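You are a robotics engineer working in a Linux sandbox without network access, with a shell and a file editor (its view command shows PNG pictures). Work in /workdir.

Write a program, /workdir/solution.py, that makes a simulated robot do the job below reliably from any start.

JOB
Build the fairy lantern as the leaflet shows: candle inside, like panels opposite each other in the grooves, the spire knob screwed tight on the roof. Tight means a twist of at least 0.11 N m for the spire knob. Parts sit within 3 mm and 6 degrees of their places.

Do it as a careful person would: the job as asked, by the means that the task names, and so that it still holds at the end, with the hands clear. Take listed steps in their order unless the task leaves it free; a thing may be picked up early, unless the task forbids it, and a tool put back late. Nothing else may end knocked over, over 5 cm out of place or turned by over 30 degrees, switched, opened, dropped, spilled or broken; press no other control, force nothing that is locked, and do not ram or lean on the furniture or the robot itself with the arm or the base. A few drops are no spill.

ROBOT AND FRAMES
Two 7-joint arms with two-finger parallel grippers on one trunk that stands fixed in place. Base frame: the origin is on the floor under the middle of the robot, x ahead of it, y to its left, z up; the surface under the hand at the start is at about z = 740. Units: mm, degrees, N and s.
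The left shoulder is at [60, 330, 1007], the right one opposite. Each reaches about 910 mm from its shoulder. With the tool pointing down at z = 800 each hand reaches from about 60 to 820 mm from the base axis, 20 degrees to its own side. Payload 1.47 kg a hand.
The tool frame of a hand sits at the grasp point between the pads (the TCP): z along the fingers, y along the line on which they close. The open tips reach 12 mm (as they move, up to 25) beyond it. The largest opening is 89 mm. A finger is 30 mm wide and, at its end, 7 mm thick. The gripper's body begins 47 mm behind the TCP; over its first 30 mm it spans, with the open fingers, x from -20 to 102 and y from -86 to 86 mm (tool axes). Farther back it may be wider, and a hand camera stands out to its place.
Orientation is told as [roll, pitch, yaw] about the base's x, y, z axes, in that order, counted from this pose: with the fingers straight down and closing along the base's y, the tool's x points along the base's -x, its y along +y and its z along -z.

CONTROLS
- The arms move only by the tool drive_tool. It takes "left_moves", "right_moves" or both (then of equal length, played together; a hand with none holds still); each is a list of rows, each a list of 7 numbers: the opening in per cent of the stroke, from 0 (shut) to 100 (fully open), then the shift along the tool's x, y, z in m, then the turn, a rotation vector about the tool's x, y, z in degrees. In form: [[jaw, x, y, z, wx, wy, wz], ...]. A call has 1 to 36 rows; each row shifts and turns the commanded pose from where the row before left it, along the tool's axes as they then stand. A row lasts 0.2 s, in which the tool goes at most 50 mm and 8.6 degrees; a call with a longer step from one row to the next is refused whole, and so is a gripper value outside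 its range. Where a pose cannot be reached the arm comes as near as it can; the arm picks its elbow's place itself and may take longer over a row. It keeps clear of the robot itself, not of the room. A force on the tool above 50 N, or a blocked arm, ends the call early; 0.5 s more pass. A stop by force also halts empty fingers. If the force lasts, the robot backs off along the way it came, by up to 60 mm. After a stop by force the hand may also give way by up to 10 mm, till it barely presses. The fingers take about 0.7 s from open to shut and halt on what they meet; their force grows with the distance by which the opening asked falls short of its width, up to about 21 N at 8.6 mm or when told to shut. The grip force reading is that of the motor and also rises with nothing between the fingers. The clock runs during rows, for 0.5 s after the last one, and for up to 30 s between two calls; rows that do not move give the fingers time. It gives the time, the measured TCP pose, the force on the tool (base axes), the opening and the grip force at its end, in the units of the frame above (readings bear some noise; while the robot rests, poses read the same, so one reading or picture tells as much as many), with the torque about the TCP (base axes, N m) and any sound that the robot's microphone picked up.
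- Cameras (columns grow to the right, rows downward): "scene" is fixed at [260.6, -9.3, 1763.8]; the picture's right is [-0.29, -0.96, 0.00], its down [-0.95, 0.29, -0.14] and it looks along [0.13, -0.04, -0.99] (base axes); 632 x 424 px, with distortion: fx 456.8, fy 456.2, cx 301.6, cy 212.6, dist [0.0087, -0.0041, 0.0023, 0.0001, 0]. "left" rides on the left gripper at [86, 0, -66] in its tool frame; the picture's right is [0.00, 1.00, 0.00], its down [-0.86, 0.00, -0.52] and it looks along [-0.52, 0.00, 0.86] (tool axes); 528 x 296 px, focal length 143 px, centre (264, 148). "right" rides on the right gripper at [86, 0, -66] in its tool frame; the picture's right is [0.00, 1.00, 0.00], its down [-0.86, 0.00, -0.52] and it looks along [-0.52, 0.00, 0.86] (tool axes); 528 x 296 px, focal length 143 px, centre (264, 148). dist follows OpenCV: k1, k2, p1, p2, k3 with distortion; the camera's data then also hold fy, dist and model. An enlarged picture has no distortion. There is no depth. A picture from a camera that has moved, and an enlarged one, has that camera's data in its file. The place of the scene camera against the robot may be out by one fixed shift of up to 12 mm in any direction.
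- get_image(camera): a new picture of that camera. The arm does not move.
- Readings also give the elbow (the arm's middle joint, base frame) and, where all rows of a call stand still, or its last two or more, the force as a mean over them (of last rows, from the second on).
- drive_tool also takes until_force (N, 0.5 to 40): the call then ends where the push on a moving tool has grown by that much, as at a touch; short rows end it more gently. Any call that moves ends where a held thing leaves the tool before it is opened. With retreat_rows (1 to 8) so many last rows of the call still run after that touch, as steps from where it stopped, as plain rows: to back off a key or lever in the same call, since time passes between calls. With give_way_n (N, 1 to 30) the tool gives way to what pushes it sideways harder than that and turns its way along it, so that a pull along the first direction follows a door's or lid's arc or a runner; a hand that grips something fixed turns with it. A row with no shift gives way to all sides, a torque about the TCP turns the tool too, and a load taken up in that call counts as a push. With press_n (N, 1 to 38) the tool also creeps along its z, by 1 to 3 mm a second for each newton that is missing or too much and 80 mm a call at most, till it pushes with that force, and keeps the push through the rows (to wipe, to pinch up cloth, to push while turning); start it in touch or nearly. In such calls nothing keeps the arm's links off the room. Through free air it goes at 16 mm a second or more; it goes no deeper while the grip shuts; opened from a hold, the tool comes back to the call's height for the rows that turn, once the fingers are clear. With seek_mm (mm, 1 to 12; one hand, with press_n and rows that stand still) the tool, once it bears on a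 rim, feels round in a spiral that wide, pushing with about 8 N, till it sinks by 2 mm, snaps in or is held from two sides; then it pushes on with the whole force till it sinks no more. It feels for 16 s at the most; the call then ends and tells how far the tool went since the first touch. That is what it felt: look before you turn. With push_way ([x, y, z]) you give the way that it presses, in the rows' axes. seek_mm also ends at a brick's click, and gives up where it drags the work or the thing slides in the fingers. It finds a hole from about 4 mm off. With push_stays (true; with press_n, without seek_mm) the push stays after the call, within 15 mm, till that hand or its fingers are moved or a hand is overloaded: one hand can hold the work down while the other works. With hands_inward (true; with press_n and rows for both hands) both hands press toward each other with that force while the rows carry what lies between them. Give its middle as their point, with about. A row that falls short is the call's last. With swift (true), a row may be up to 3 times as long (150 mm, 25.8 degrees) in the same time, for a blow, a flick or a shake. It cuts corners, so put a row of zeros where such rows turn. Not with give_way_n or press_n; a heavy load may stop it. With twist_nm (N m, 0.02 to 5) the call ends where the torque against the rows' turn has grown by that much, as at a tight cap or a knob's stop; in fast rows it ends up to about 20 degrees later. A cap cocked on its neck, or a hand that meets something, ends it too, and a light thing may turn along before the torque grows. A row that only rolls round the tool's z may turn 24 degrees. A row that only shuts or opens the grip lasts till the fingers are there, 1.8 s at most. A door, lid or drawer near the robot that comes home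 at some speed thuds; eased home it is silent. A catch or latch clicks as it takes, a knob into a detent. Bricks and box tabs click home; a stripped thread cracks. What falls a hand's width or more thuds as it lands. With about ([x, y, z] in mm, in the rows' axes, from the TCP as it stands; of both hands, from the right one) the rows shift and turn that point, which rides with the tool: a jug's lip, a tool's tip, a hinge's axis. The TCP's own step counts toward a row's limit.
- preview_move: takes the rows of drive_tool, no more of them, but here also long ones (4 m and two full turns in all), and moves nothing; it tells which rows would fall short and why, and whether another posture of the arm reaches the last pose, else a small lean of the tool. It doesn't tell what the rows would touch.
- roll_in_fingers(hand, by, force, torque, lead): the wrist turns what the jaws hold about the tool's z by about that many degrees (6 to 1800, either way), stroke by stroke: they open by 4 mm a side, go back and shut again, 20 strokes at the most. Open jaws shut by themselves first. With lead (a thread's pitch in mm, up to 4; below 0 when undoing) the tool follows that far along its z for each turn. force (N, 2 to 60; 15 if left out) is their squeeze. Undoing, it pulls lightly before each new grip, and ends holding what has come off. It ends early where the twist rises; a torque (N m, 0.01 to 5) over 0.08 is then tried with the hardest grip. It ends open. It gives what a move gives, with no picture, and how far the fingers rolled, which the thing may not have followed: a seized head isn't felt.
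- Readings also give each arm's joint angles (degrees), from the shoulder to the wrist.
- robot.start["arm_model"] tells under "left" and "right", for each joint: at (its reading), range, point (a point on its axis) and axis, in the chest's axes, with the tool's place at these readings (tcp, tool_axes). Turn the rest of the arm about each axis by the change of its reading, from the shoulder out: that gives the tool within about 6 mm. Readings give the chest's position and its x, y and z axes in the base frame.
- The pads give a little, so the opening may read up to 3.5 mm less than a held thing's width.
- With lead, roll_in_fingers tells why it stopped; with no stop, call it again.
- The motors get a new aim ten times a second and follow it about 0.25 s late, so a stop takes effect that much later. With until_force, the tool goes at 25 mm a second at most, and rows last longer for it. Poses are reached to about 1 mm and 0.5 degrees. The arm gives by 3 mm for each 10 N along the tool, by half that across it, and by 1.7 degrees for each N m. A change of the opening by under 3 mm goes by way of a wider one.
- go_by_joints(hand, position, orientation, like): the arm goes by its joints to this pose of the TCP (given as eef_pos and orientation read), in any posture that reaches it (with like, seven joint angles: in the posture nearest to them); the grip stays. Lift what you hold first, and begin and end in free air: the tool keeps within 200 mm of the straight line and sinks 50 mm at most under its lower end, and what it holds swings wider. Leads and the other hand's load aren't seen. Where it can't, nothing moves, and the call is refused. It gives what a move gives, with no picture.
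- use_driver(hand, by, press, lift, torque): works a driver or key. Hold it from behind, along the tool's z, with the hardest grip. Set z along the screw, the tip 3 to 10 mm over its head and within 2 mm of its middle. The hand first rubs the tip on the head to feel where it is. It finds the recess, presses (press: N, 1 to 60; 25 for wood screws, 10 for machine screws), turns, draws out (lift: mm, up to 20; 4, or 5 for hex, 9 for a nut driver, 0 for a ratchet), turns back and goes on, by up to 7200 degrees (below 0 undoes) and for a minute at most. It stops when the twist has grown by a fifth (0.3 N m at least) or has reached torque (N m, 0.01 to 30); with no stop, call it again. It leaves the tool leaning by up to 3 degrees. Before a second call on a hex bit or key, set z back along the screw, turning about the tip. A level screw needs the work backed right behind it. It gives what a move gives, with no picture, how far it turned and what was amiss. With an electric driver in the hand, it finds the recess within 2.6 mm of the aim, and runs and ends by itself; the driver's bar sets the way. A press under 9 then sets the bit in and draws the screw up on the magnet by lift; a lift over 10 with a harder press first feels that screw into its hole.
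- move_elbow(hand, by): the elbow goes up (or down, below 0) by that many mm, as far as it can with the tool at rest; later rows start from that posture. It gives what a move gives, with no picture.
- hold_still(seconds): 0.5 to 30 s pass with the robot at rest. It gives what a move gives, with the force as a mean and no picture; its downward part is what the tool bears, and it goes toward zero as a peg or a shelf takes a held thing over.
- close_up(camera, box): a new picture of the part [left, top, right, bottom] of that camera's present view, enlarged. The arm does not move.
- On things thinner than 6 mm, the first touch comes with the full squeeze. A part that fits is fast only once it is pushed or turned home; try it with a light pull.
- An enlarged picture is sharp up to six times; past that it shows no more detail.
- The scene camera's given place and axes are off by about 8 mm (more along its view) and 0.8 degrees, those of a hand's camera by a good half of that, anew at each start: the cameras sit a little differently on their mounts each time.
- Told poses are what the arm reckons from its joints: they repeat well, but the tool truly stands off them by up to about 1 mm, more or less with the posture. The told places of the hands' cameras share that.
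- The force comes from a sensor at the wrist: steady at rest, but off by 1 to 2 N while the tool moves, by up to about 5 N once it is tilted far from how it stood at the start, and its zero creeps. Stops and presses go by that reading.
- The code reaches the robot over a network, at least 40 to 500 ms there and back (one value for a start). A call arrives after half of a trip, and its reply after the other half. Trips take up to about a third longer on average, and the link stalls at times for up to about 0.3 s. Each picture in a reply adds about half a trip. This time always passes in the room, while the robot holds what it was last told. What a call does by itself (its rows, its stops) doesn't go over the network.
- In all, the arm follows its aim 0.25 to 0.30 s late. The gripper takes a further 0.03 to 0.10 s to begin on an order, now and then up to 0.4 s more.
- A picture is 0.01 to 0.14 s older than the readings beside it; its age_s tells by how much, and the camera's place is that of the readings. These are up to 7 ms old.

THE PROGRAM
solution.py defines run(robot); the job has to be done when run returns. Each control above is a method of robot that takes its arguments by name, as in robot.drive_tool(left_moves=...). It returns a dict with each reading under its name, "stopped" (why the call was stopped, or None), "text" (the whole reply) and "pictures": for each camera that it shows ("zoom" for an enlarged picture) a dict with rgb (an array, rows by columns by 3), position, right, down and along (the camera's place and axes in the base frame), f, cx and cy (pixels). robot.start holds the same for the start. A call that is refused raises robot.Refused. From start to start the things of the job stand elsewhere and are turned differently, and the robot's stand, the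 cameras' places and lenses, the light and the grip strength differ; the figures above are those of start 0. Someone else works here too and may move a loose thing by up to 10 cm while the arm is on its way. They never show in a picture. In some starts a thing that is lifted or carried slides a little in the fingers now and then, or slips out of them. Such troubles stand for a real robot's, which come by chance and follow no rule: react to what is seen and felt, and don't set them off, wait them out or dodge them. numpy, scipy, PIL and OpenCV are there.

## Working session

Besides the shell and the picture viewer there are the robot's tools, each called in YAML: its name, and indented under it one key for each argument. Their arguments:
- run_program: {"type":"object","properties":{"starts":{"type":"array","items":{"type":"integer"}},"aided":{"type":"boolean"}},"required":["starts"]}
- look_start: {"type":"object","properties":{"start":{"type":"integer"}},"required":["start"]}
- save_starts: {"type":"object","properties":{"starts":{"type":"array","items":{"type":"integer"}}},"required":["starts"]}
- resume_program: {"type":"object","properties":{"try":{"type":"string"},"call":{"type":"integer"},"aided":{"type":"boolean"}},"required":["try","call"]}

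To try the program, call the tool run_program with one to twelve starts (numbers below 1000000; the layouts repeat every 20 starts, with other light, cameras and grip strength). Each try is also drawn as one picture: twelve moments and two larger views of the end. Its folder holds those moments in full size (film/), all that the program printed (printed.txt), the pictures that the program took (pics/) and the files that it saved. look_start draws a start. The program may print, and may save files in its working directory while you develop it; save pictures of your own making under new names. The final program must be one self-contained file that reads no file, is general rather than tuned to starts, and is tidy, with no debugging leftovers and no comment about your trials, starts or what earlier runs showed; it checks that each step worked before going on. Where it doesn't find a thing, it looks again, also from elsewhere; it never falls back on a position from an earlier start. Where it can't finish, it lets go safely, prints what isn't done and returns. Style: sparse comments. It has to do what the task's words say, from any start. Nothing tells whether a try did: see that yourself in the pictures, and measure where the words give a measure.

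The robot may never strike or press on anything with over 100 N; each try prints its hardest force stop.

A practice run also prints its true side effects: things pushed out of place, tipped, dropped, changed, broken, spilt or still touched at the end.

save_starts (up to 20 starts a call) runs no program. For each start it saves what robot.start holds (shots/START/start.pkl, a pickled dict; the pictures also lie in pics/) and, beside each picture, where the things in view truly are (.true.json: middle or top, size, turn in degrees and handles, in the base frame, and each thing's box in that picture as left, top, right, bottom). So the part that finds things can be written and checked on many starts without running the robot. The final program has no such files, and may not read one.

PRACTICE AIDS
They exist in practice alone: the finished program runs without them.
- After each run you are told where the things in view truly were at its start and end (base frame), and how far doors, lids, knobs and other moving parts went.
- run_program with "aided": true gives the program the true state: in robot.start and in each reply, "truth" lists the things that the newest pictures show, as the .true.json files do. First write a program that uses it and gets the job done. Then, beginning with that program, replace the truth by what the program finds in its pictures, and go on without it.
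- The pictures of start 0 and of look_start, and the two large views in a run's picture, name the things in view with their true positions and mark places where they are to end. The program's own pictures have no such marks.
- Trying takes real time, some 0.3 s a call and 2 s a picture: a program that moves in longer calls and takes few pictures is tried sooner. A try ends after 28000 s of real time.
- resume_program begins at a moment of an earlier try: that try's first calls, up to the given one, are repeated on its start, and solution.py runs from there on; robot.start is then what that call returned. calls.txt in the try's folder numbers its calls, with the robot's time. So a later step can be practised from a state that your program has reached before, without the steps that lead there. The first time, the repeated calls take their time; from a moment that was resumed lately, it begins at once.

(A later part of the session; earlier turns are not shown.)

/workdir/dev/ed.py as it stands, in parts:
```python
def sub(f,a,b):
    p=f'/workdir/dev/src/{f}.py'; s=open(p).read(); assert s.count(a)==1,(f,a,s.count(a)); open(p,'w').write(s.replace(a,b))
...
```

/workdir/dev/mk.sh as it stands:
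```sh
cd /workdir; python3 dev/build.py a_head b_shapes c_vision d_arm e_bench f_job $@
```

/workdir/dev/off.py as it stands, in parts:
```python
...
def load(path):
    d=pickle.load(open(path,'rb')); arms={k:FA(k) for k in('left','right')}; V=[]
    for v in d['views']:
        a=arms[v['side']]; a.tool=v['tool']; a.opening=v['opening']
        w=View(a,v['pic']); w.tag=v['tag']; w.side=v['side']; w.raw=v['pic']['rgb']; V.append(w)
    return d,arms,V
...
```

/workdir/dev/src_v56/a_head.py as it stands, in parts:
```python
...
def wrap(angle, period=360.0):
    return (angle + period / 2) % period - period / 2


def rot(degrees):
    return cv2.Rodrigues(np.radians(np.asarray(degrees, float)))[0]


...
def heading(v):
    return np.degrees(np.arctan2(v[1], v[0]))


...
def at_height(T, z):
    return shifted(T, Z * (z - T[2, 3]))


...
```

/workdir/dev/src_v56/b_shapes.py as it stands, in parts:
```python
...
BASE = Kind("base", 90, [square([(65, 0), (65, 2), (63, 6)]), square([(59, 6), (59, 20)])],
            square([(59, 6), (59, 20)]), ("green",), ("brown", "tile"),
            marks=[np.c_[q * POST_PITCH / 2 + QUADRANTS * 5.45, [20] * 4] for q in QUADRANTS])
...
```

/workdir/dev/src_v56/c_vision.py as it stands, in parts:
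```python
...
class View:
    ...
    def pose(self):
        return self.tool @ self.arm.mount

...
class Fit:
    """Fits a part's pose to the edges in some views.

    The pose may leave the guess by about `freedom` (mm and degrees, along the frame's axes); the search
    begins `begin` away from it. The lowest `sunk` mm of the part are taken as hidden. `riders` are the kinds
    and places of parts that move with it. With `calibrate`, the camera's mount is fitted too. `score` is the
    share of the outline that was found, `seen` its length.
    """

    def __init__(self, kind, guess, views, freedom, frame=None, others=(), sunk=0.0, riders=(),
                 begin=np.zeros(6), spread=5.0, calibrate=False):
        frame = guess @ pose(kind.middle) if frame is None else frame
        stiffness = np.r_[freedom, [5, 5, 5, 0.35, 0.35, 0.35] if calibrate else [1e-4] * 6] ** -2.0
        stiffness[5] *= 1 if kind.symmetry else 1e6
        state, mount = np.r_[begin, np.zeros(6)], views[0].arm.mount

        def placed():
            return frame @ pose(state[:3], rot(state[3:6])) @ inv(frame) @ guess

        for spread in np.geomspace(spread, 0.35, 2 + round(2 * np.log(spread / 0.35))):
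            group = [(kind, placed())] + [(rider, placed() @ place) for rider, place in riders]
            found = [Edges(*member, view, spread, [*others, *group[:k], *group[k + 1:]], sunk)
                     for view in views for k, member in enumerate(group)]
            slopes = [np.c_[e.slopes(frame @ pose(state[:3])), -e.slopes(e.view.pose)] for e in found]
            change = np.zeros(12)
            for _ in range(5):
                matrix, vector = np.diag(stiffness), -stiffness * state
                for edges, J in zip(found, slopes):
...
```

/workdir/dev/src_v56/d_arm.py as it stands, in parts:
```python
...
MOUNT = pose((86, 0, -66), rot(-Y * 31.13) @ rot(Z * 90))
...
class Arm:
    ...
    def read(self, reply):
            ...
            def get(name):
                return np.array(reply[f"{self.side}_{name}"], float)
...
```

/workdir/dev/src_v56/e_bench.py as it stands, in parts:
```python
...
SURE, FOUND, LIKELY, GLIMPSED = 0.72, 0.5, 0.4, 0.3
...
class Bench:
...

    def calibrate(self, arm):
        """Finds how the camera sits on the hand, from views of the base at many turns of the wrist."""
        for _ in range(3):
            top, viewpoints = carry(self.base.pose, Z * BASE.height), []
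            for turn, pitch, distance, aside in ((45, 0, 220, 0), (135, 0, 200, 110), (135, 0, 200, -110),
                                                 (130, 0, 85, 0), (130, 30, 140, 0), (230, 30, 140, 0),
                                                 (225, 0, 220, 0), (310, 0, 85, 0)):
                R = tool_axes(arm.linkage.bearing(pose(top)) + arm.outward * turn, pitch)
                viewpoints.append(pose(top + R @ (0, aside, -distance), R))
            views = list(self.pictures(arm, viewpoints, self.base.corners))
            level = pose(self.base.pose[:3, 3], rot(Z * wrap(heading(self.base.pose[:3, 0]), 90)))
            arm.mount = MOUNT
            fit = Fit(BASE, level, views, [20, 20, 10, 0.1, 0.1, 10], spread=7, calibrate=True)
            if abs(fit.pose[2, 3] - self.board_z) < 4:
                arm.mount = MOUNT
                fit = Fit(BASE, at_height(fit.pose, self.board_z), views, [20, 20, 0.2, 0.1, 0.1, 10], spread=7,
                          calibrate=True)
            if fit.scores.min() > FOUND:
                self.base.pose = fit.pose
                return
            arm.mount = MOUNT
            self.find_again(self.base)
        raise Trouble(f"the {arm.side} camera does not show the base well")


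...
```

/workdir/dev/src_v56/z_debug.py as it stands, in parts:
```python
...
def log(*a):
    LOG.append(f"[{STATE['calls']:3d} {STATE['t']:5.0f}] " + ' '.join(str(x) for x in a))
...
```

```bash
cd /workdir; python3 - <<'EOF'
import json,glob
zs=set()
for f in glob.glob('shots/*/pics/*scene*.true.json'):
    d=json.load(open(f))
    L=d if isinstance(d,list) else d.get('things',d)
    for t in L:
        if 'base' in t['name'] : zs.add(round(t['centre'][2],1))
print(zs)
EOF
sed -n 1,330p dev/src/f_job.py
```

```text
{761.0}


# ---------------------------------------------------------------- the job

# The places on the base, in the leaflet's order.
STEPS = {
    CANDLE: [pose(Z * (BASE.height - RECESS_DEPTH))],
    POST: [pose((*q * POST_PITCH / 2, BASE.height - TENON)) for q in QUADRANTS],
    MOON: [pose((side * POST_PITCH / 2, 0, BASE.height)) for side in (1, -1)],
    STAR: [pose((0, side * POST_PITCH / 2, BASE.height), rot(Z * 90)) for side in (1, -1)],
    ROOF: [pose(Z * POST.height)],
    KNOB: [pose(Z * (POST.height + ROOF_TOP))],
}

# A part is gripped at `height` on its axis, `depth` beyond the TCP, and built in with the hand pitched by up to
# `pitch`. It meets its place `entry` mm above it. As it may have slid, a second try counts within `slack`.
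# Where it sticks, the aim is nudged by `play` along its x and y.
Handling = collections.namedtuple("Handling", "height depth width pitch entry slack play")
HANDLING = {
    CANDLE: Handling(22, 14, 37, 80, RECESS_DEPTH, 10, (2.0, 2.0)),
    POST: Handling(88, 10, 18, 30, TENON, 3.5, (2.2, 2.2)),
    MOON: Handling(72, 10, 3.2, 30, 110, 20, (1.2, 1.5)),
    STAR: Handling(72, 10, 3.2, 30, 110, 20, (1.2, 1.5)),
    ROOF: Handling(50, 16, 30, 30, TENON, 6, (1.8, 1.8)),
    KNOB: Handling(7.5, 19, 27, 0, 8, 12, (1.5, 1.5)),
}
NUDGES = np.array([(0, 0), (0, 0), (1, 0), (-1, 0), (0, 1), (0, -1)])
# A panel sways across its plane on the way down, so that an edge that rides on a rib drops into the groove.
SWAY = ((92, 0), (82, 2.5), (62, -2.5), (50, 0))
STANDOFF, RELAY, AWKWARD = pose(-Z * 70), 60, 300
THREAD, LEAD, STROKE_TURN = 6.0, 1.0, 300
TIGHT, TIGHT_ENOUGH = 0.22, 0.13

# A plan that is not direct first gets a better grip on the part.
Plan = collections.namedtuple("Plan", "cost arm part grip grasp place direct")


class Grip:
    """A way to take a part, with the tool's poses in the part's frame.

    The fingers go `extra` mm deeper unless they meet what the part lies on, and close to `jaw`.
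    `relay` is the least cost of getting a better grip from this one.
    """

    def __init__(self, kind, grasp, cost, width, direct, extra=0.0, jaw=0.0):
        self.grasps = [turn @ grasp for turn in turns(kind)]
        self.cost, self.width, self.direct, self.extra, self.jaw = cost, width, direct, extra, jaw
        self.opening = width + (12 if extra else 20)
        if kind.symmetry:
            self.relay = RELAY * (1 if second_grasps(kind, grasp, width) else 3) if extra else NEVER
        else:
            self.relay = RELAY + 2 * lean(standing(kind, grasp))


def grasp_of(kind, pitch=0):
    """The usual grasp; the finger tips stay above what the part is to stand on."""
    handling, R = HANDLING[kind], tool_axes(90 if kind.symmetry else 0, pitch)
    sin, cos = abs(R[2, 0]), abs(R[2, 2])
    hang = 18 * sin + (tip_reach(handling.width) - handling.depth) * cos + 1.5
    return pose(Z * max(handling.height, hang + RECESS_DEPTH * (kind is CANDLE)) - handling.depth * R[:, 2], R)


def standing(kind, grasp):
    """The attitude nearest to upright in which a part so grasped gets down to the board before the hand does."""
    pitch, hand = np.degrees(np.arctan2(grasp[2, 0], -grasp[2, 2])), carry(grasp, HAND.corners)
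    attitudes = (tool_axes(0, share * pitch) @ grasp[:3, :3].T for share in np.linspace(1, 0, 101))
    return next(R for R in attitudes if (hand @ R[2]).min() > (kind.corners @ R[2]).min() + 1.5)


def leaves_room(kind, first, width, second):
    """Whether a hand that holds a part, open by `width`, leaves room for the other to grasp it too."""
    pairs = itertools.product((fingers(round(width)), HAND), (fingers(round(HANDLING[kind].width + 20)), HAND))
    return 60 < angle_between(first[:3, 2], second[:3, 2]) < 140 and all(
        gap(one, first, other, second) > 4 for one, other in pairs)


def second_grasps(kind, first, width):
    grasps = (turn @ grasp_of(kind) for turn in turns(kind))
    return [grasp for grasp in grasps if leaves_room(kind, first, width, grasp)]


@functools.lru_cache(None)
def grips(kind):
    """Easiest first. A fallen post or panel is taken from the side, a panel also gently by its edges."""
    width, across = HANDLING[kind].width, kind.corners[:, 1].max()
    pitches = [0] + [sign * pitch for pitch in (15, 30, 50, 70, 80, 90, 110, 125) for sign in (1, -1)]
    ways = [Grip(kind, grasp_of(kind, pitch), abs(pitch) / 3, width, abs(pitch) <= HANDLING[kind].pitch)
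            for pitch in pitches]
    for height, pitch, sign in itertools.product((12, 28, 48, 68, 88), (65, 90, 115, 135), (1, -1)):
        cost = 20 + (28 + abs(height - 28) + abs(pitch - 90)) / 3
        if kind in RACK_DEPTH:
            R, depth = tool_axes(90, sign * pitch), tip_reach(width) + max(0, across - 10)
            ways.append(Grip(kind, pose(Z * height - depth * R[:, 2], R), cost, width, False, extra=12))
        if kind in PANELS:
            R, depth = tool_axes(0, sign * pitch), tip_reach(2 * across)
            ways.append(Grip(kind, pose(Z * height - depth * R[:, 2], R), cost + 15, 2 * across, False, extra=10,
                             jaw=2 * across - 5))
    return sorted((way for way in ways if way.direct or way.relay < NEVER), key=lambda way: way.cost)


def squared(part):
    """A part's pose; that of a round one is turned so that its y axis is level."""
    if part.kind.symmetry:
        return part.pose
    axis = part.pose[:3, 2] if lean(part.pose) > 8 else Z
    return pose(part.middle - axis * part.kind.middle[2], rot_between(Z, axis) @ rot(Z * heading(axis)))


def rack_slot(part):
    """The upright pose in the middle of the slot in which a part leant at first."""
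    first, middle = part.origins[0], Z * RACK_DEPTH[part.kind] / 2
    return pose(carry(first, middle) - middle, rot(Z * heading(first[:3, 0])))


def misplacement(kind, T, place):
    """How far a pose is from a place, in mm at its middle and in degrees."""
    between = inv(place) @ T
    yaw = wrap(heading(between[:3, 0]), kind.symmetry) if kind.symmetry else 0.0
    return norm(carry(between, kind.middle) - kind.middle), np.hypot(lean(between), yaw)


class Job(Bench):

    def __init__(self, robot):
        super().__init__(robot)
        self.current, self.failures, self.tried_spots, self.in_doubt = None, collections.Counter(), [], False

    def vacant(self, kind):
        return [place for place in STEPS[kind] if not any(part.place is place for part in self.parts)]

    def undone(self):
        return [kind for kind in STEPS if self.vacant(kind)]

    def loose(self, kind):
        """The parts of a kind that are not built in; those that are in the way on the base come first."""
        parts = [part for part in self.parts if part.kind is kind and part.place is None]
        return [part for part in parts if norm(part.middle[:2] - self.base.pose[:2, 3]) < 75] or parts

    # ------------------------------------------------------------ planning

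    def approach_cost(self, arm, T, opening, part):
        """What it costs to come to a pose over all that stands about, and then along the fingers."""
        top = max(other.corners[:, 2].max() for other in self.parts)
        margin = arm.linkage.posture(at_height(T @ STANDOFF, top + 50))[1]
        return 0.3 * (self.cost(arm, T @ STANDOFF, opening, part) + NEVER * (margin < 0))

    def pick_cost(self, arm, part, grip, T):
        cost = self.cost(arm, shifted(T, Z * 2), grip.opening, part) + 40 * abs(T[2, 1]) * (not grip.extra)
        return cost + (cost < NEVER and self.approach_cost(arm, T, grip.opening, part))

    def put_cost(self, arm, part, T):
        handling = HANDLING[part.kind]
        cost = self.cost(arm, T, handling.width + 20, part)
        return cost + (cost < NEVER and sum(0.3 * self.cost(arm, other, handling.width + 20, part)
                                           for other in (shifted(T, Z * (handling.entry + 14)), T @ STANDOFF)))

    def relay_cost(self, arm, part, grip):
        """What a better grip costs: a round part is stood up on the board, any other is handed over."""
        grasp, cost = grip.grasps[0], grip.relay + self.failures[part]
        if part.kind.symmetry:
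            return cost
        spots = self.free_spots(part, standing(part.kind, grasp))
        return cost + min((self.put_cost(arm, part, T @ grasp) for T in spots), default=NEVER)

    def plan(self, parts, places):
        """The easiest way to fill the hardest of the places."""
        kind, best = parts[0].kind, [Plan(NEVER, *[None] * 6)] * len(places)
        for grip, arm in itertools.product(grips(kind), self.arms):
            if all(plan.cost < grip.cost + 3 for plan in best):
                break
            picks = [(self.pick_cost(arm, part, grip, squared(part) @ grasp) + self.failures[arm, part]
                      + 2 * self.failures[arm, part, grip], part, grasp) for part in parts for grasp in grip.grasps]
            cost, part, grasp = min(picks, key=lambda pick: pick[0])
            cost += grip.cost + arm.parked
            for k, place in enumerate(places):
                direct = relay = NEVER
                if cost < best[k].cost and grip.direct and not (kind is POST and lean(part.pose) > 10):
                    direct = cost + min(self.put_cost(arm, part, self.base.pose @ place @ G) for G in grip.grasps)
                if cost + grip.relay < min(direct, best[k].cost):
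                    relay = cost + self.relay_cost(arm, part, grip)
                if min(direct, relay) < best[k].cost:
                    best[k] = Plan(min(direct, relay), arm, part, grip, grasp, place, direct <= relay)
        return max(best, key=lambda plan: plan.cost)

    def crowding(self, part, way):
        """What speaks against pushing a part by that much: little room, the table's edge, or that it was tried."""
        obstacles = self.others(part) + [fixture for fixture in self.fixtures if fixture is not self.board]
        drop = Z * min(0, self.board_z - part.corners[:, 2].min())
        *room, final = (min(gap(part.kind, shifted(part.pose, by), *obstacle) for obstacle in obstacles)
                        for by in (0.3 * way, 0.6 * way, way + drop))
        (x, y, _), edges = part.middle + way, carry(self.board[1], self.board[0].corners)[:, 0]
        outside = max(0, min(edges.min() + 20, part.middle[0]) - x, x - edges.max() + 30)
        tried = sum(np.exp(-norm(spot[:2] - (x, y)) / 30) for spot in self.tried_spots)
        return 15 * np.exp(-np.array(room) / 4).sum() + 100 * np.exp(-final / 25) + 2 * outside + 100 * tried

    def pushes(self, part):
        """Ways to push a part with shut fingers, the hand upright or leaning."""
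        ways = [rot(Z * bearing) @ X * far for bearing in range(0, 360, 15) for far in (50, 100)]
        ranked = sorted(((self.crowding(part, way) + norm(way) / 5, way) for way in ways), key=lambda entry: entry[0])
        body, floor = carry(part.pose, part.kind.rough.middle), part.corners[:, 2].min()
        tilts = [np.zeros(3)] + [axis * tilt for axis in (X, -X, Y, -Y) for tilt in (20, 35)]
        for (crowding, way), arm, side, tilt in itertools.product(ranked[:24], self.arms, (90, -90), tilts):
            start = body - unit(way) * (((body - part.corners) @ unit(way)).max() + 18)
            R = tool_axes(heading(way) + side) @ rot(tilt)
            T = at_height(pose(start - R[:, 2] * tip_reach(0), R), floor + 3 - (fingers(0).corners @ R[2]).min())
            cost = crowding + norm(tilt) / 3 + self.cost(arm, T, 0)
            if cost < NEVER:
                cost += self.approach_cost(arm, T, 0, part)
                cost += max(self.cost(arm, shifted(T, way * share), 0, part) for share in (0.5, 1))
            yield cost, arm, T, way

    # ------------------------------------------------------------ picking

    def push_clear(self, part):
        """Pushes a fallen part into the open; returns whether there was a way."""
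        if part.kind.symmetry and lean(part.pose) < 20:
            return False
        cost, arm, T, way = min(self.pushes(part), key=lambda push: push[0])
        if cost >= NEVER:
            return False
        self.tried_spots += [part.middle, part.middle + way]
        arm.jaw = 0
        self.travel(arm, T @ STANDOFF)
        arm.move(T @ pose(-Z * 25))
        if arm.feel(T, force=4) or part.kind in PANELS and arm.feel(shifted(T, -Z * 6), force=4):
            arm.move(shifted(arm.aim, Z))
        if arm.aim[2, 3] < T[2, 3] + 10:
            arm.feel(shifted(arm.aim, way + unit(way) * 10), force=4)
        arm.move(arm.aim @ STANDOFF, step=15)
        return True

    def choose(self, parts, places):
        """Makes the best plan the current one, unless the part first has to be pushed into the open."""
        plan, self.current = self.plan(parts, places), None
        if plan.cost > AWKWARD and self.push_clear(parts[0]) or not plan.arm:
            self.failures.clear()
            raise Lost(parts[0], "lay where no hand could take it")
        self.current = plan
        return plan

    def fetch(self, parts, places):
        """Takes hold of one of the parts and leaves the plan for it in `current`."""
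        plan, kind = self.choose(parts, places), parts[0].kind
        views = self.examine(plan.arm, plan.part)
        plan = self.choose([plan.part], [plan.place])
        arm, part = plan.arm, plan.part
        part.pose, arm.jaw = squared(part), plan.grip.opening
        self.travel(arm, part.pose @ plan.grasp @ STANDOFF)
        fit = Fit(kind, part.pose, views + [arm.look(part.corners)], [2] * 6, spread=1.5,
                  **self.setting(kind, part, part.pose))
        if fit.scores[-1] < max(0.15, 0.4 * fit.score):
            raise Lost(part, "is not where it was")
        part.pose = fit.pose
        part.origins.append(fit.pose)
        self.seize(arm, part, fit.pose, plan.grip, plan.grasp)
        if not self.on_stud(part):
            arm.move(shifted(arm.aim, 30 * (part.pose[:3, 2] if lean(part.pose) < 8 else Z)), step=8)
            self.check_grip(arm)

    def seize(self, arm, part, T, grip, grasp):
        """Closes in on a part that has the pose T, and grips it."""
        goal = T @ grasp
        arm.move(goal @ pose(-Z * 60))
        if arm.feel(goal @ pose(Z * grip.extra), force=4 if grip.extra else 6):
            if (inv(goal) @ arm.aim)[2, 3] < (-2 if grip.extra else -6):
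                arm.move(arm.aim @ STANDOFF, step=15)
                raise Lost(part, "was in the fingers' way")
            arm.move(arm.aim @ pose(Z * (tip_reach(grip.opening) - tip_reach(grip.width))))
        arm.grip(grip.jaw)
        if not grip.width - 3 < arm.opening < grip.width + 2:
            self.let_go(arm)
            raise Lost(part, "was not gripped well")
        error = inv(arm.tool) @ goal
        arm.load, arm.width = part, arm.opening
        arm.hold = pose(error[:3, 3] * (1, 0, 1), rot(rotvec(error) * Y)) @ inv(grasp)

    def let_go(self, arm):
        self.others()
        arm.load = None
        arm.grip(min(STROKE, arm.opening + 20))
        arm.move(arm.aim @ STANDOFF, step=15)

    def meetings(self, giver, taker, grip):
        """Ways to hold a part above the base with both hands leaning alike, each to its own side."""
        part, given = giver.load, inv(giver.hold)
        grasps = second_grasps(part.kind, given, giver.width)
        for grasp, yaw, roll in itertools.product(grasps, (0, -30, 30), (90, -90)):
            down, side = unit(grasp[:3, 2] + given[:3, 2]), unit(grasp[:3, 2] - given[:3, 2])
            R = rot(Z * (yaw + 90 - 90 * giver.outward)) @ DOWN @ np.array([np.cross(side, down), side, down])
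            T = pose(carry(self.base.pose, Z * 215) - R @ part.kind.middle, R)
            aside = T @ grasp @ pose(-Z * 120, rot(Z * roll))
            cost = self.cost(giver, T @ given, giver.width) - 20 * aside[2, 0] + sum(
                self.cost(taker, S, grip.opening, part) for S in (aside, T @ grasp))
            if cost < NEVER / 2:
                yield cost, T, grasp, aside

    def hand_over(self, giver):
        """Has the other hand take the part in the usual way; returns whether there was a way."""
        part, taker, grip = giver.load, self.partner(giver), grips(giver.load.kind)[0]
        meeting = min(self.meetings(giver, taker, grip), key=lambda meeting: meeting[0], default=None)
        if not meeting:
            return False
        _, T, grasp, aside = meeting
        self.travel(giver, T @ inv(giver.hold))
        taker.jaw = grip.opening
        self.cross(taker, aside)
        views = [taker.look(part.corners)]
        taker.move(T @ grasp @ STANDOFF, step=15, rest=2)
        views.append(taker.look(part.corners))
        hand = [(shape, giver.tool) for shape in (fingers(round(giver.width)), HAND)]
        swings = [giver.tool @ pose(Z * 20, rot(Y * angle)) @ pose(-Z * 20) for angle in (0, -20, 20, -40, 40, -60, 60)]
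        guesses = [swing @ giver.hold @ pose(Z * along) for swing in swings for along in (0, -10, 10, -20, 20)]
        fit = best_fit(part.kind, guesses, views, [5, 5, 5, 8, 8, 8], others=hand)
        self.check_grip(giver)
        if fit.score < GLIMPSED:
            return False
        giver.hold = inv(giver.tool) @ fit.pose
        if lean(inv(T) @ fit.pose) > 20 or not leaves_room(part.kind, inv(giver.hold), giver.width, grasp):
            raise Trouble(f"a {part.kind.name} has moved in the fingers")
        self.seize(taker, part, fit.pose, grip, grasp)
        self.let_go(giver)
        giver.move(giver.aim @ STANDOFF)
        self.current = self.current._replace(arm=taker, grip=grip, direct=True)
        return True

    # ------------------------------------------------------------ putting

    def track_base(self, views):
        guess, freedom = at_height(self.base.pose, self.board_z), [3, 3, 0.5, 0.01, 0.01, 3]
        options = self.setting(BASE, self.base, guess)
```

```bash
cd /workdir; cat > /tmp/e.py <<'EOF'
exec(open('/workdir/dev/ed.py').read())
sub('c_vision','''    begins `begin` away from it. The lowest `sunk` mm of the part are taken as hidden. `riders` are the kinds
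    and places of parts that move with it. With `calibrate`, the camera's mount is fitted too. `score` is the
    share of the outline that was found, `seen` its length.
''','''    begins `begin` away from it and narrows from `spread` to `finest` mm. The lowest `sunk` mm of the part are
    taken as hidden. `riders` are the kinds and places of parts that move with it. With `calibrate`, the camera's
    mount is fitted too. `score` is the share of the outline that was found, `seen` its length.
''')
sub('c_vision','spread=5.0, calibrate=False):','spread=5.0, finest=0.35, calibrate=False):')
sub('c_vision','np.geomspace(spread, 0.35, 2 + round(2 * np.log(spread / 0.35)))','np.geomspace(spread, finest, 2 + round(2 * np.log(spread / finest)))')
sub('e_bench','''    def calibrate(self, arm):
''','''    def fit_mount(self, arm, views, finest):
        """Fits the base and the camera's mount together. The base is held to the board where it is found near it."""
        level = pose(self.base.pose[:3, 3], rot(Z * wrap(heading(self.base.pose[:3, 0]), 90)))
        options, arm.mount = dict(spread=7, finest=finest, calibrate=True), MOUNT
        fit = Fit(BASE, level, views, [20, 20, 10, 0.1, 0.1, 10], **options)
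        if abs(fit.pose[2, 3] - self.board_z) > 6:
            return fit
        arm.mount = MOUNT
        return Fit(BASE, at_height(fit.pose, self.board_z), views, [20, 20, 0.2, 0.1, 0.1, 10], **options)

    def calibrate(self, arm):
''')
sub('e_bench','''            level = pose(self.base.pose[:3, 3], rot(Z * wrap(heading(self.base.pose[:3, 0]), 90)))
            arm.mount = MOUNT
            fit = Fit(BASE, level, views, [20, 20, 10, 0.1, 0.1, 10], spread=7, calibrate=True)
            if abs(fit.pose[2, 3] - self.board_z) < 4:
                arm.mount = MOUNT
                fit = Fit(BASE, at_height(fit.pose, self.board_z), views, [20, 20, 0.2, 0.1, 0.1, 10], spread=7,
                          calibrate=True)
            if fit.scores.min() > FOUND:
                self.base.pose = fit.pose
                return
''','''            # Where the arm's postures disagree a little, the coarser fit takes their mean.
            for finest, needed in ((0.35, SURE), (1.2, FOUND)):
                fit = self.fit_mount(arm, views, finest)
                if fit.scores.min() > needed:
                    self.base.pose = fit.pose
                    return
''')
EOF
python3 /tmp/e.py; sh dev/mk.sh z_debug; sed -n 328,640p dev/src/f_job.py
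```

```text
1790 lines
    def track_base(self, views):
        guess, freedom = at_height(self.base.pose, self.board_z), [3, 3, 0.5, 0.01, 0.01, 3]
        options = self.setting(BASE, self.base, guess)
        fit = Fit(BASE, guess, views, freedom, spread=1.5, **options)
        if fit.seen < 60:  # the load hides it
            return
        if fit.score < 0.55:
            fit = max(fit, best_fit(BASE, [guess], views, freedom, **options), key=lambda fit: fit.score)
        if fit.score < 0.4:
            raise Lost(self.base, "is not where it was")
        self.base.pose = fit.pose

    def track_load(self, arm, view, pushed=False):
        """Sees whether the part has slid down in the fingers, or given way in them when it was pushed."""
        part = arm.load
        options = dict(frame=arm.tool @ pose(Z * HANDLING[part.kind].depth), others=self.others(part), spread=1.2)
        fits = [Fit(part.kind, shifted(part.pose, -Z * drop), [view],
                    [0.3, 0.3, 1.0 if drop or pushed else 0.4, 0.2, 3 if pushed else 0.4, 0.3], **options)
                for drop in sorted(range(-6 * pushed, 19 + leeway(part.kind), 3), key=abs)]
        scores = np.array([fit.score for fit in fits])
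        least_slide = np.argmax(scores >= scores.max() - 0.18 * np.ptp(scores))
        arm.hold = inv(arm.tool) @ fits[least_slide].pose

    def put(self, arm, place):
        """Lowers the held part into its place and keeps hold of it."""
        part, handling = arm.load, HANDLING[arm.load.kind]
        if part.kind is KNOB:
            yaw = self.stroke_start(arm) - yaw_and_tip(self.base.pose @ place @ inv(arm.hold))[0]
            turned = place @ pose(R=rot(Z * yaw))
        else:
            turned = min((place @ turn for turn in turns(part.kind) if lean(turn @ inv(arm.hold)) > 60),
                         key=lambda T: self.put_cost(arm, part, self.base.pose @ T @ inv(arm.hold)))

        def goal(height, nudge=(0, 0)):
            return shifted(self.base.pose @ turned @ pose((*nudge, 0)) @ inv(arm.hold), Z * height)

        def short():
            self.check_grip(arm)
            return arm.tool[2, 3] - goal(0)[2, 3]

        hover = handling.entry + 14
        self.travel(arm, goal(hover + leeway(part.kind)))
        if leeway(part.kind):
            self.others()
            self.track_load(arm, arm.look(part.corners))
            arm.move(goal(hover), step=15, rest=2)
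        for attempt, nudge in enumerate(NUDGES * handling.play):
            self.others()
            view = arm.look(np.vstack([part.corners, self.base.corners]))
            self.track_load(arm, view, pushed=attempt > 0)
            self.track_base([view])
            arm.move(goal(hover - 6, nudge), step=15, rest=1)
            sway = [goal(height, nudge + (aside, 0)) for height, aside in SWAY if part.kind in PANELS]
            arm.feel(goal(-12, nudge), via=sway)
            if part.kind in (CANDLE, POST, ROOF) and 2.5 < short() < 24:
                arm.press()
            if short() < (handling.slack if attempt or part.kind is KNOB else 2.5):
                return
            arm.move(at_height(arm.aim, goal(hover)[2, 3]), step=10, rest=3)
        raise Trouble(f"a {part.kind.name} does not go into its place")

    def fit_in_place(self, part, place, views, freedom=(0.7, 0.7, 0.4, 1, 1, 1)):
        return best_fit(part.kind, [self.base.pose @ place], views, freedom, others=self.others(part),
                        sunk=max(0.0, BASE.height - place[2, 3]))

    def inspect(self, arm, part, place):
        """Counts a part as built in only once it is seen in its place; returns the views."""
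        part.place, part.pose = None, self.base.pose @ place
        views = self.look_round(arm, part, np.vstack([part.corners, self.base.corners]))
        self.track_base(views)
        there, free = self.fit_in_place(part, place, views), self.fit_in_place(part, place, views, (3, 3, 5, 4, 4, 4))
        fit = there if there.score > free.score - 0.08 else free
        if fit.score < FOUND:
            raise Lost(part, "is not in its place")
        seat = self.base.pose @ place
        part.pose = at_height(fit.pose, max(fit.pose[2, 3], seat[2, 3]))  # nothing sits lower than its seat
        distance, angle = misplacement(part.kind, part.pose, seat)
        if distance > 2.8 or angle > 5.5:
            raise Askew(f"a {part.kind.name} sits {distance:.1f} mm and {angle:.1f} degrees off")
        part.place = place
        return views

    def review(self, arm, views, latest):
        """Inspects again each built part that should show in the views and does not."""
        for part, place in [(part, part.place) for part in self.parts if part.place is not None]:
            fit = self.fit_in_place(part, place, views)
            if fit.seen > 100 and fit.score < 0.38:
                try:
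                    self.inspect(arm, part, place)
                except Askew:
                    if part.kind is POST and latest.kind in PANELS:  # the panel wedges it and has to come out
                        part.place, latest.place = place, None
                    raise

    def look_over(self):
        """Sees that what has been built still stands after a trouble."""
        built = sorted((part for part in self.parts if part.place is not None), key=lambda part: -part.middle[2])
        if built:
            arm = min(self.arms, key=lambda arm: arm.parked)
            views = self.look_round(arm, built[0], np.vstack([part.corners for part in (self.base, *built)]))
            self.track_base(views)
            self.review(arm, views, self.base)
        self.in_doubt = False

    def free_spots(self, part, attitude):
        """Poses for a part on the board round the base."""
        obstacles = self.others(part) + [fixture for fixture in self.fixtures if fixture is not self.board]
        for bearing, radius in itertools.product(range(0, 360, 45), (130, 190)):
            spot = carry(self.base.pose, rot(Z * bearing) @ X * radius)
            patch = prism([(part.kind.radius, part.kind.radius, self.board_z - 5)], spot)
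            if self.board[0].distance(carry(inv(self.board[1]), patch)).max() < 0:
                for R in (rot(Z * yaw) @ attitude for yaw in range(0, 360, 45)):
                    T = pose(spot - R @ part.kind.middle * (1, 1, 0) - Z * (part.kind.corners @ R[2]).min(), R)
                    if all(gap(part.kind, T, *obstacle) > 25 for obstacle in obstacles):
                        yield T

    def set_down(self, arm):
        """Puts the load back in its rack if it can; else on the board, as it lay or standing."""
        part, kind, grasp = arm.load, arm.load.kind, inv(arm.hold)
        racked = kind in RACK_DEPTH and self.current.direct
        choices = [[rack_slot(part) @ turn for turn in turns(kind)] if racked else [],
                   self.free_spots(part, part.origins[-1][:3, :3]) if kind.symmetry else [],
                   self.free_spots(part, standing(kind, grasp)), part.origins[-1:]]
        for spots in choices:
            cost, goal = min(((self.put_cost(arm, part, T @ grasp), T @ grasp) for T in spots),
                             key=lambda option: option[0], default=(NEVER, None))
            if cost < NEVER:
                with contextlib.suppress(OutOfReach):
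                    self.travel(arm, shifted(goal, Z * 40))
                    arm.feel(shifted(goal, -Z * 6), force=4)
                    return self.let_go(arm)
        raise Trouble(f"there is no room to set a {kind.name} down")

    # ------------------------------------------------------------ screwing

    def on_stud(self, part):
        return part.kind is KNOB and misplacement(KNOB, part.pose, self.base.pose @ STEPS[KNOB][0])[0] < THREAD + 3

    def stroke_start(self, arm):
        return arm.linkage.bearing(self.base.pose) + STROKE_TURN / 2 + 180 * arm.outward

    def twist(self, arm):
        arm.drive([arm.row()] * 3)
        return arm.moment[2]

    def stroke(self, arm, at):
        """Turns the knob through the poses at(degrees), slowly where it resists; returns whether it got tight."""
        zero, turned, twists = self.twist(arm), 0, [0.0]
        while turned < STROKE_TURN:
            if len(twists) > 3 and max(twists[-3:]) < 0.04 or turned == 0:
                if not arm.move(*map(at, np.linspace(turned, STROKE_TURN, 14)[1:]), twist_nm=0.06):
                    return False
                turned, twists = (yaw_and_tip(at(0))[0] - yaw_and_tip(arm.tool)[0] + 20) % 360 - 20, [0.0]
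            self.check_grip(arm)
            turned += 4
            arm.move(at(turned))
            twists.append(self.twist(arm) - zero)
            if twists[-1] > TIGHT or sum(twist > TIGHT_ENOUGH for twist in twists) > 8:  # a weak grip slips round
                arm.move(at(turned - 4))
                return True
        return False

    def screw(self, arm):
        """Turns the knob down, stroke by stroke, until it is tight."""
        knob, grasp, start = arm.load, inv(arm.hold), self.stroke_start(arm)
        *axis, seat = (self.base.pose @ STEPS[KNOB][0])[:3, 3]
        height = (arm.aim @ arm.hold)[2, 3]

        def at(turn):
            T = pose((*axis, max(height - LEAD * turn / 360, seat - 0.5))) @ grasp
            return twisted(T, np.r_[0, 0, 0, Z * (start - turn - yaw_and_tip(T)[0])], np.r_[axis, 0])

        for done in range(1, 13):
            if arm.off(at(0)) > 10:
                arm.grip(HANDLING[KNOB].width + 14)
                arm.move(at(0), rest=1)
                arm.grip(0)
            if self.stroke(arm, at):
                return self.let_go(arm)
            self.check_grip(arm)
            height, grasp = seat + THREAD - done * LEAD * STROKE_TURN / 360, grasp_of(KNOB)
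        self.let_go(arm)
        raise Lost(knob, "does not get tight")

    # ------------------------------------------------------------ the whole

    def next_move(self, kind):
        """Parts to take and places for them. A panel in the way of a missing post goes back to its rack first."""
        for part, place in itertools.product(self.parts, self.vacant(POST)):
            if part.kind in PANELS and norm((part.middle - (self.base.pose @ place)[:3, 3])[:2]) < 50:
                part.place = None
                return [part], [inv(self.base.pose) @ rack_slot(part)]
        if not self.loose(kind):
            self.take_stock(self.survey())
        if not self.loose(kind):
            raise Trouble(f"a {kind.name} is nowhere to be seen")
        return self.loose(kind), self.vacant(kind)

    def dropped_in(self, part):
        """Whether a part that was lost sits well in a place; it then stays there."""
        arm = min(self.arms, key=lambda arm: arm.parked)
        for place in () if part.kind in (BASE, KNOB) else self.vacant(part.kind):
            if misplacement(part.kind, part.pose, self.base.pose @ place)[0] < 5:
                with contextlib.suppress(Askew, Lost):
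                    self.review(arm, self.inspect(arm, part, place), part)
        return part.place is not None

    def step(self, kind):
        holder = next((arm for arm in self.arms if arm.load), None)
        if not holder:
            if self.in_doubt:
                self.look_over()
            self.fetch(*self.next_move(kind))
        elif self.failures[holder, holder.load] > 2:
            return self.set_down(holder)
        _, arm, part, _, _, place, direct = self.current
        if not direct and not (part.kind.symmetry and self.hand_over(arm)):
            self.failures[part] += RELAY
            return self.set_down(arm)
        arm = self.current.arm
        if part.kind is not kind:
            return self.set_down(arm)
        if not self.on_stud(part):
            self.put(arm, place)
        if kind is KNOB:
            self.screw(arm)
        else:
            self.let_go(arm)
        self.review(arm, self.inspect(arm, part, place), part)

    def build(self):
        self.explore()
        tries, lost = collections.Counter(), None
        while undone := self.undone():
            kind = undone[0]
            tries[kind] += 1
            if tries[kind] > len(STEPS[kind]) + 14:
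                raise Trouble(f"a {kind.name} cannot be built in")
            try:
                if lost and not any(arm.load is lost for arm in self.arms):
                    self.find_again(lost, [self.base.pose @ place for place in STEPS.get(lost.kind, ())])
                found, lost = lost, None
                if not (found and self.dropped_in(found)):
                    self.step(kind)
            except Trouble as trouble:
                print(f"Trying again: {trouble}.")
                lost, self.in_doubt = trouble.part if isinstance(trouble, Lost) else lost, True
                if self.current:
                    _, arm, part, grip, *_ = self.current
                    for key in (arm, part), (arm, part, grip):
                        self.failures[key] = 4 * self.failures[key] + 2

    def finish(self):
        for arm in self.arms:
            with contextlib.suppress(Trouble):
                if arm.load and self.on_stud(arm.load):
                    self.let_go(arm)
                elif arm.load:
                    self.set_down(arm)
            with contextlib.suppress(Trouble):
                if not arm.parked:
                    self.park(arm)


def run(robot):
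    job = Job(robot)
    try:
        job.build()
        print("The lantern is built.")
    except (Trouble, robot.Refused) as trouble:
        undone = ", ".join(kind.name for kind in job.undone())
        print(f"Stopped, as {trouble}. Not done: {undone}.")
    job.finish()
```

run_program:
  starts: [2002]

```text
start 2002: the program ran to its end; ended at 955 s after 458 calls; force stops 0; side effects: none; picture: runs/058_start2002/film.png
truly, at the start (base frame, mm): electric candle middle [299.0, 29.0, 777.0], turned -106.0 degrees; grooved post middle [330.0, 95.0, 813.0], turned -90.0 degrees; grooved post middle [400.0, 95.0, 813.0], turned -90.0 degrees; grooved post middle [470.0, 95.0, 813.0], turned -90.0 degrees; grooved post middle [540.0, 95.0, 813.0], turned -90.0 degrees; moon panel middle [327.0, 197.0, 803.0], turned -90.0 degrees; star panel middle [397.0, 197.0, 803.0], turned -90.0 degrees; moon panel middle [537.0, 197.0, 803.0], turned -90.0 degrees; star panel middle [467.0, 197.0, 803.0], turned -90.0 degrees; lantern roof middle [472.0, -247.0, 785.0], turned 8.0 degrees; spire knob middle [362.0, -234.0, 770.0], turned 146.0 degrees; lantern base middle [445.0, -65.0, 761.0], turned -90.0 degrees; lantern project board middle [435.0, -65.0, 754.0], turned -90.0 degrees; purple t-shirt middle [625.0, 444.0, 775.0], its own corners (two of the hem, then the upper outer ends) [[668.0, 444.0, 745.0], [625.0, 460.0, 745.0], [576.0, 524.0, 745.0], [636.0, 338.0, 747.0]], the middle of its top edge [574.0, 420.0, 745.0], 20% lying open; shirt basket middle [620.0, 440.0, 765.0], turned -90.0 degrees; lantern leaflet middle [766.0, -50.0, 873.0], turned -75.0 degrees
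truly, at the end (base frame, mm): electric candle middle [445.0, -65.0, 791.0], turned -16.0 degrees; grooved post middle [403.0, -21.0, 821.0], turned -1.0 degrees; grooved post middle [489.0, -22.0, 821.0], turned -90.0 degrees; grooved post middle [402.0, -107.0, 821.0], turned -1.0 degrees; grooved post middle [488.0, -108.0, 821.0], turned 179.0 degrees; moon panel middle [489.0, -66.0, 820.0], turned -91.0 degrees; star panel middle [444.0, -108.0, 820.0], turned 179.0 degrees; moon panel middle [402.0, -64.0, 820.0], turned -91.0 degrees; star panel middle [446.0, -21.0, 820.0], turned 179.0 degrees; lantern roof middle [445.0, -65.0, 905.0], turned -2.0 degrees; spire knob middle [445.0, -65.0, 950.0], turned -62.0 degrees; green t-shirt middle [616.0, -574.0, 775.0], its own corners (two of the hem, then the upper outer ends) [[572.0, -574.0, 745.0], [615.0, -590.0, 745.0], [664.0, -654.0, 745.0], [605.0, -468.0, 747.0]], the middle of its top edge [666.0, -549.0, 745.0], 20% lying open; shirt basket middle [620.0, -570.0, 765.0], turned -90.0 degrees; purple t-shirt middle [625.0, 444.0, 775.0], its own corners (two of the hem, then the upper outer ends) [[668.0, 444.0, 745.0], [625.0, 460.0, 745.0], [576.0, 524.0, 745.0], [636.0, 338.0, 747.0]], the middle of its top edge [574.0, 420.0, 745.0], 20% lying open; shirt basket middle [620.0, 440.0, 765.0], turned -90.0 degrees
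Trying again: a star panel sits 5.0 mm and 1.1 degrees off.
Trying again: a star panel sits 4.1 mm and 0.8 degrees off.
The lantern is built.
t 955 calls 458 cpu 87
```

```bash
cd /workdir; grep -n "calibrate\|TROUBLE\|\] put\|\] plan\|inspect" runs/058_start2002/log.txt | cut -c1-200 | tail -48
```

```text
42:[ 86   171] plan post cost 0.6 left at [538.2  91.9 821.3] pitch 0 w 18 -> [ 42.5 -42.5  10. ] 
44:[ 92   181] plan post cost 0.9 left at [538.3  94.8 814.4] pitch 0 w 18 -> [ 42.5 -42.5  10. ] 
50:[102   200] put dz 0.1 left tcp [ 486.9 -106.5  861.7] yaw -0 tip [-0.1 -0.2] w 17.9 F [0.  0.2 0.2] Mz 0.01 J [  33   34   16   89  -10   58 -128] 
54:[108   210] inspect ok 
55:[108   210] plan post cost 0.1 left at [469.1  91.8 819.1] pitch 0 w 18 -> [-42.5 -42.5  10. ] 
57:[112   217] plan post cost 0.6 left at [468.3  94.9 814.9] pitch 0 w 18 -> [-42.5 -42.5  10. ] 
63:[122   235] put dz -0.0 left tcp [ 401.7 -106.8  862.2] yaw 180 tip [-0.2  0. ] w 17.9 F [0.3 0.2 0.9] Mz 0.0 J [ 49  22   3 106  -1  52  53] 
67:[128   245] inspect ok 
68:[128   245] plan post cost 0.2 left at [399.4  92.8 818. ] pitch 0 w 18 -> [42.5 42.5 10. ] 
70:[134   256] plan post cost 0.7 left at [398.3  94.4 815.3] pitch 0 w 18 -> [42.5 42.5 10. ] 
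76:[146   275] put dz 0.5 left tcp [486.8 -22.1 860.8] yaw 90 tip [ 0.1 -0.3] w 17.9 F [ 1.  -0.5  0.5] Mz 0.01 J [ 36  22   4 106  -2  52 -49] 
80:[152   284] inspect ok 
81:[152   284] plan post cost -0.2 left at [329.6  93.2 816.9] pitch 0 w 18 -> [-42.5  42.5  10. ] 
83:[156   292] plan post cost -0.3 left at [327.7  94.9 814.8] pitch 0 w 18 -> [-42.5  42.5  10. ] 
90:[167   313] put dz 1.9 left tcp [402.6 -22.4 861.6] yaw -180 tip [0.3 0. ] w 17.9 F [-0.6  1.   9.3] Mz 0.0 J [ 43  12   3 121  -1  48  47] 
94:[173   322] inspect ok 
95:[173   322] plan moon panel cost 10.6 left at [536.6 193.1 808.6] pitch 0 w 3 -> [-42.5   0.   20. ] 
97:[179   335] plan moon panel cost 11.1 left at [535.5 196.8 804.9] pitch 0 w 3 -> [-42.5   0.   20. ] 
104:[191   361] put dz 0.4 left tcp [400.8 -64.9 854.2] yaw 90 tip [ 0.4 -0.5] w 3.2 F [ 0.1 -0.2  0.6] Mz 0.0 J [ 37  18  14 114  -6  49 -36] 
108:[201   374] inspect ok 
109:[201   374] plan moon panel cost 22.1 right at [325.8 194.2 803. ] pitch 0 w 3 -> [42.5  0.  20. ] 
111:[209   391] plan moon panel cost 21.6 right at [327.3 197.5 804.3] pitch 0 w 3 -> [42.5  0.  20. ] 
118:[223   420] put dz -0.5 right tcp [487.3 -65.5 853.4] yaw -90 tip [-0.2  0.1] w 3.2 F [ 0.4 -0.3  0.3] Mz 0.03 J [ 41  15 -10 119   3  47 -60] 
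122:[229   428] inspect ok 
123:[229   428] plan star panel cost 13.3 left at [467.1 193.6 807.3] pitch 0 w 3 -> [  0.  -42.5  20. ] 
125:[235   442] plan star panel cost 13.3 left at [465.2 195.7 805.4] pitch 0 w 3 -> [  0.  -42.5  20. ] 
132:[247   469] put dz -2.7 left tcp [ 444.1 -106.6  854.5] yaw -0 tip [-0.2 -0.2] w 3.2 F [-0.2  0.3  0.6] Mz 0.0 J [  23   31   31   98  -19   55 -119] 
136:[255   482] TROUBLE in inspect : a star panel sits 5.0 mm and 1.1 degrees off
139:[259   488] plan star panel cost 27.5 right at [ 443.2 -108.5  826.1] pitch 0 w 3 -> [ 0.  42.5 20. ] 
141:[266   503] plan star panel cost 27.9 right at [ 447.8 -108.1  821.6] pitch 0 w 3 -> [ 0.  42.5 20. ] 
151:[282   539] put dz 7.9 right tcp [445.6 -22.8 861.3] yaw 180 tip [0. 0.] w 3.2 F [ 0.2 -0.4  0.3] Mz 0.05 J [ 20  13  20 120  -6  48  43] 
155:[288   548] inspect ok 
156:[288   548] plan star panel cost 13.1 left at [396.9 194.8 805.8] pitch 0 w 3 -> [  0.  -42.5  20. ] 
158:[294   563] plan star panel cost 13.6 left at [394.8 195.2 805.6] pitch 0 w 3 -> [  0.  -42.5  20. ] 
165:[306   591] put dz -2.9 left tcp [ 443.4 -107.   854.7] yaw 0 tip [ 0.  -0.1] w 3.2 F [-0.1  0.4  0.9] Mz -0.01 J [  27   30   26   98  -16   55 -121] 
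169:[314   604] TROUBLE in inspect : a star panel sits 4.1 mm and 0.8 degrees off
172:[320   612] plan star panel cost 27.9 right at [ 442.9 -108.2  825.1] pitch 0 w 3 -> [  0.  -42.5  20. ] 
174:[327   628] plan star panel cost 27.3 right at [ 444.3 -108.1  821.5] pitch 0 w 3 -> [  0.  -42.5  20. ] 
181:[339   652] put dz -0.2 right tcp [ 445.6 -107.5  853. ] yaw -180 tip [ 0.  -0.1] w 3.2 F [-0.6 -0.3  0.3] Mz 0.04 J [  9   5  21 132  -3  44  32] 
185:[345   661] inspect ok 
186:[345   661] plan roof cost 7.8 right at [ 471.9 -246.9  784.6] pitch 0 w 30 -> [  0.   0. 120.] 
188:[349   672] plan roof cost 7.8 right at [ 472.2 -246.8  785.2] pitch 0 w 30 -> [  0.   0. 120.] 
194:[359   691] put dz -0.0 right tcp [446.  -64.3 936.8] yaw 180 tip [-0.  -0.3] w 30.0 F [ 0.  -0.4 -0.5] Mz 0.04 J [ 20   2  15 120  -1  58  35] 
198:[365   700] inspect ok 
199:[365   700] plan spire knob cost 33.5 right at [ 361.9 -233.4  769.8] pitch 0 w 27 -> [  0.   0. 180.] 
201:[369   712] plan spire knob cost 32.0 right at [ 362.  -233.8  770.5] pitch 0 w 27 -> [  0.   0. 180.] 
207:[379   734] put dz 6.0 right tcp [446.3 -64.5 963.6] yaw 5 tip [-0.1 -0.1] w 26.8 F [-0.4 -0.4 -0.1] Mz 0.06 J [  31    0    4  117    0   62 -150] 
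237:[457   947] inspect ok 
```

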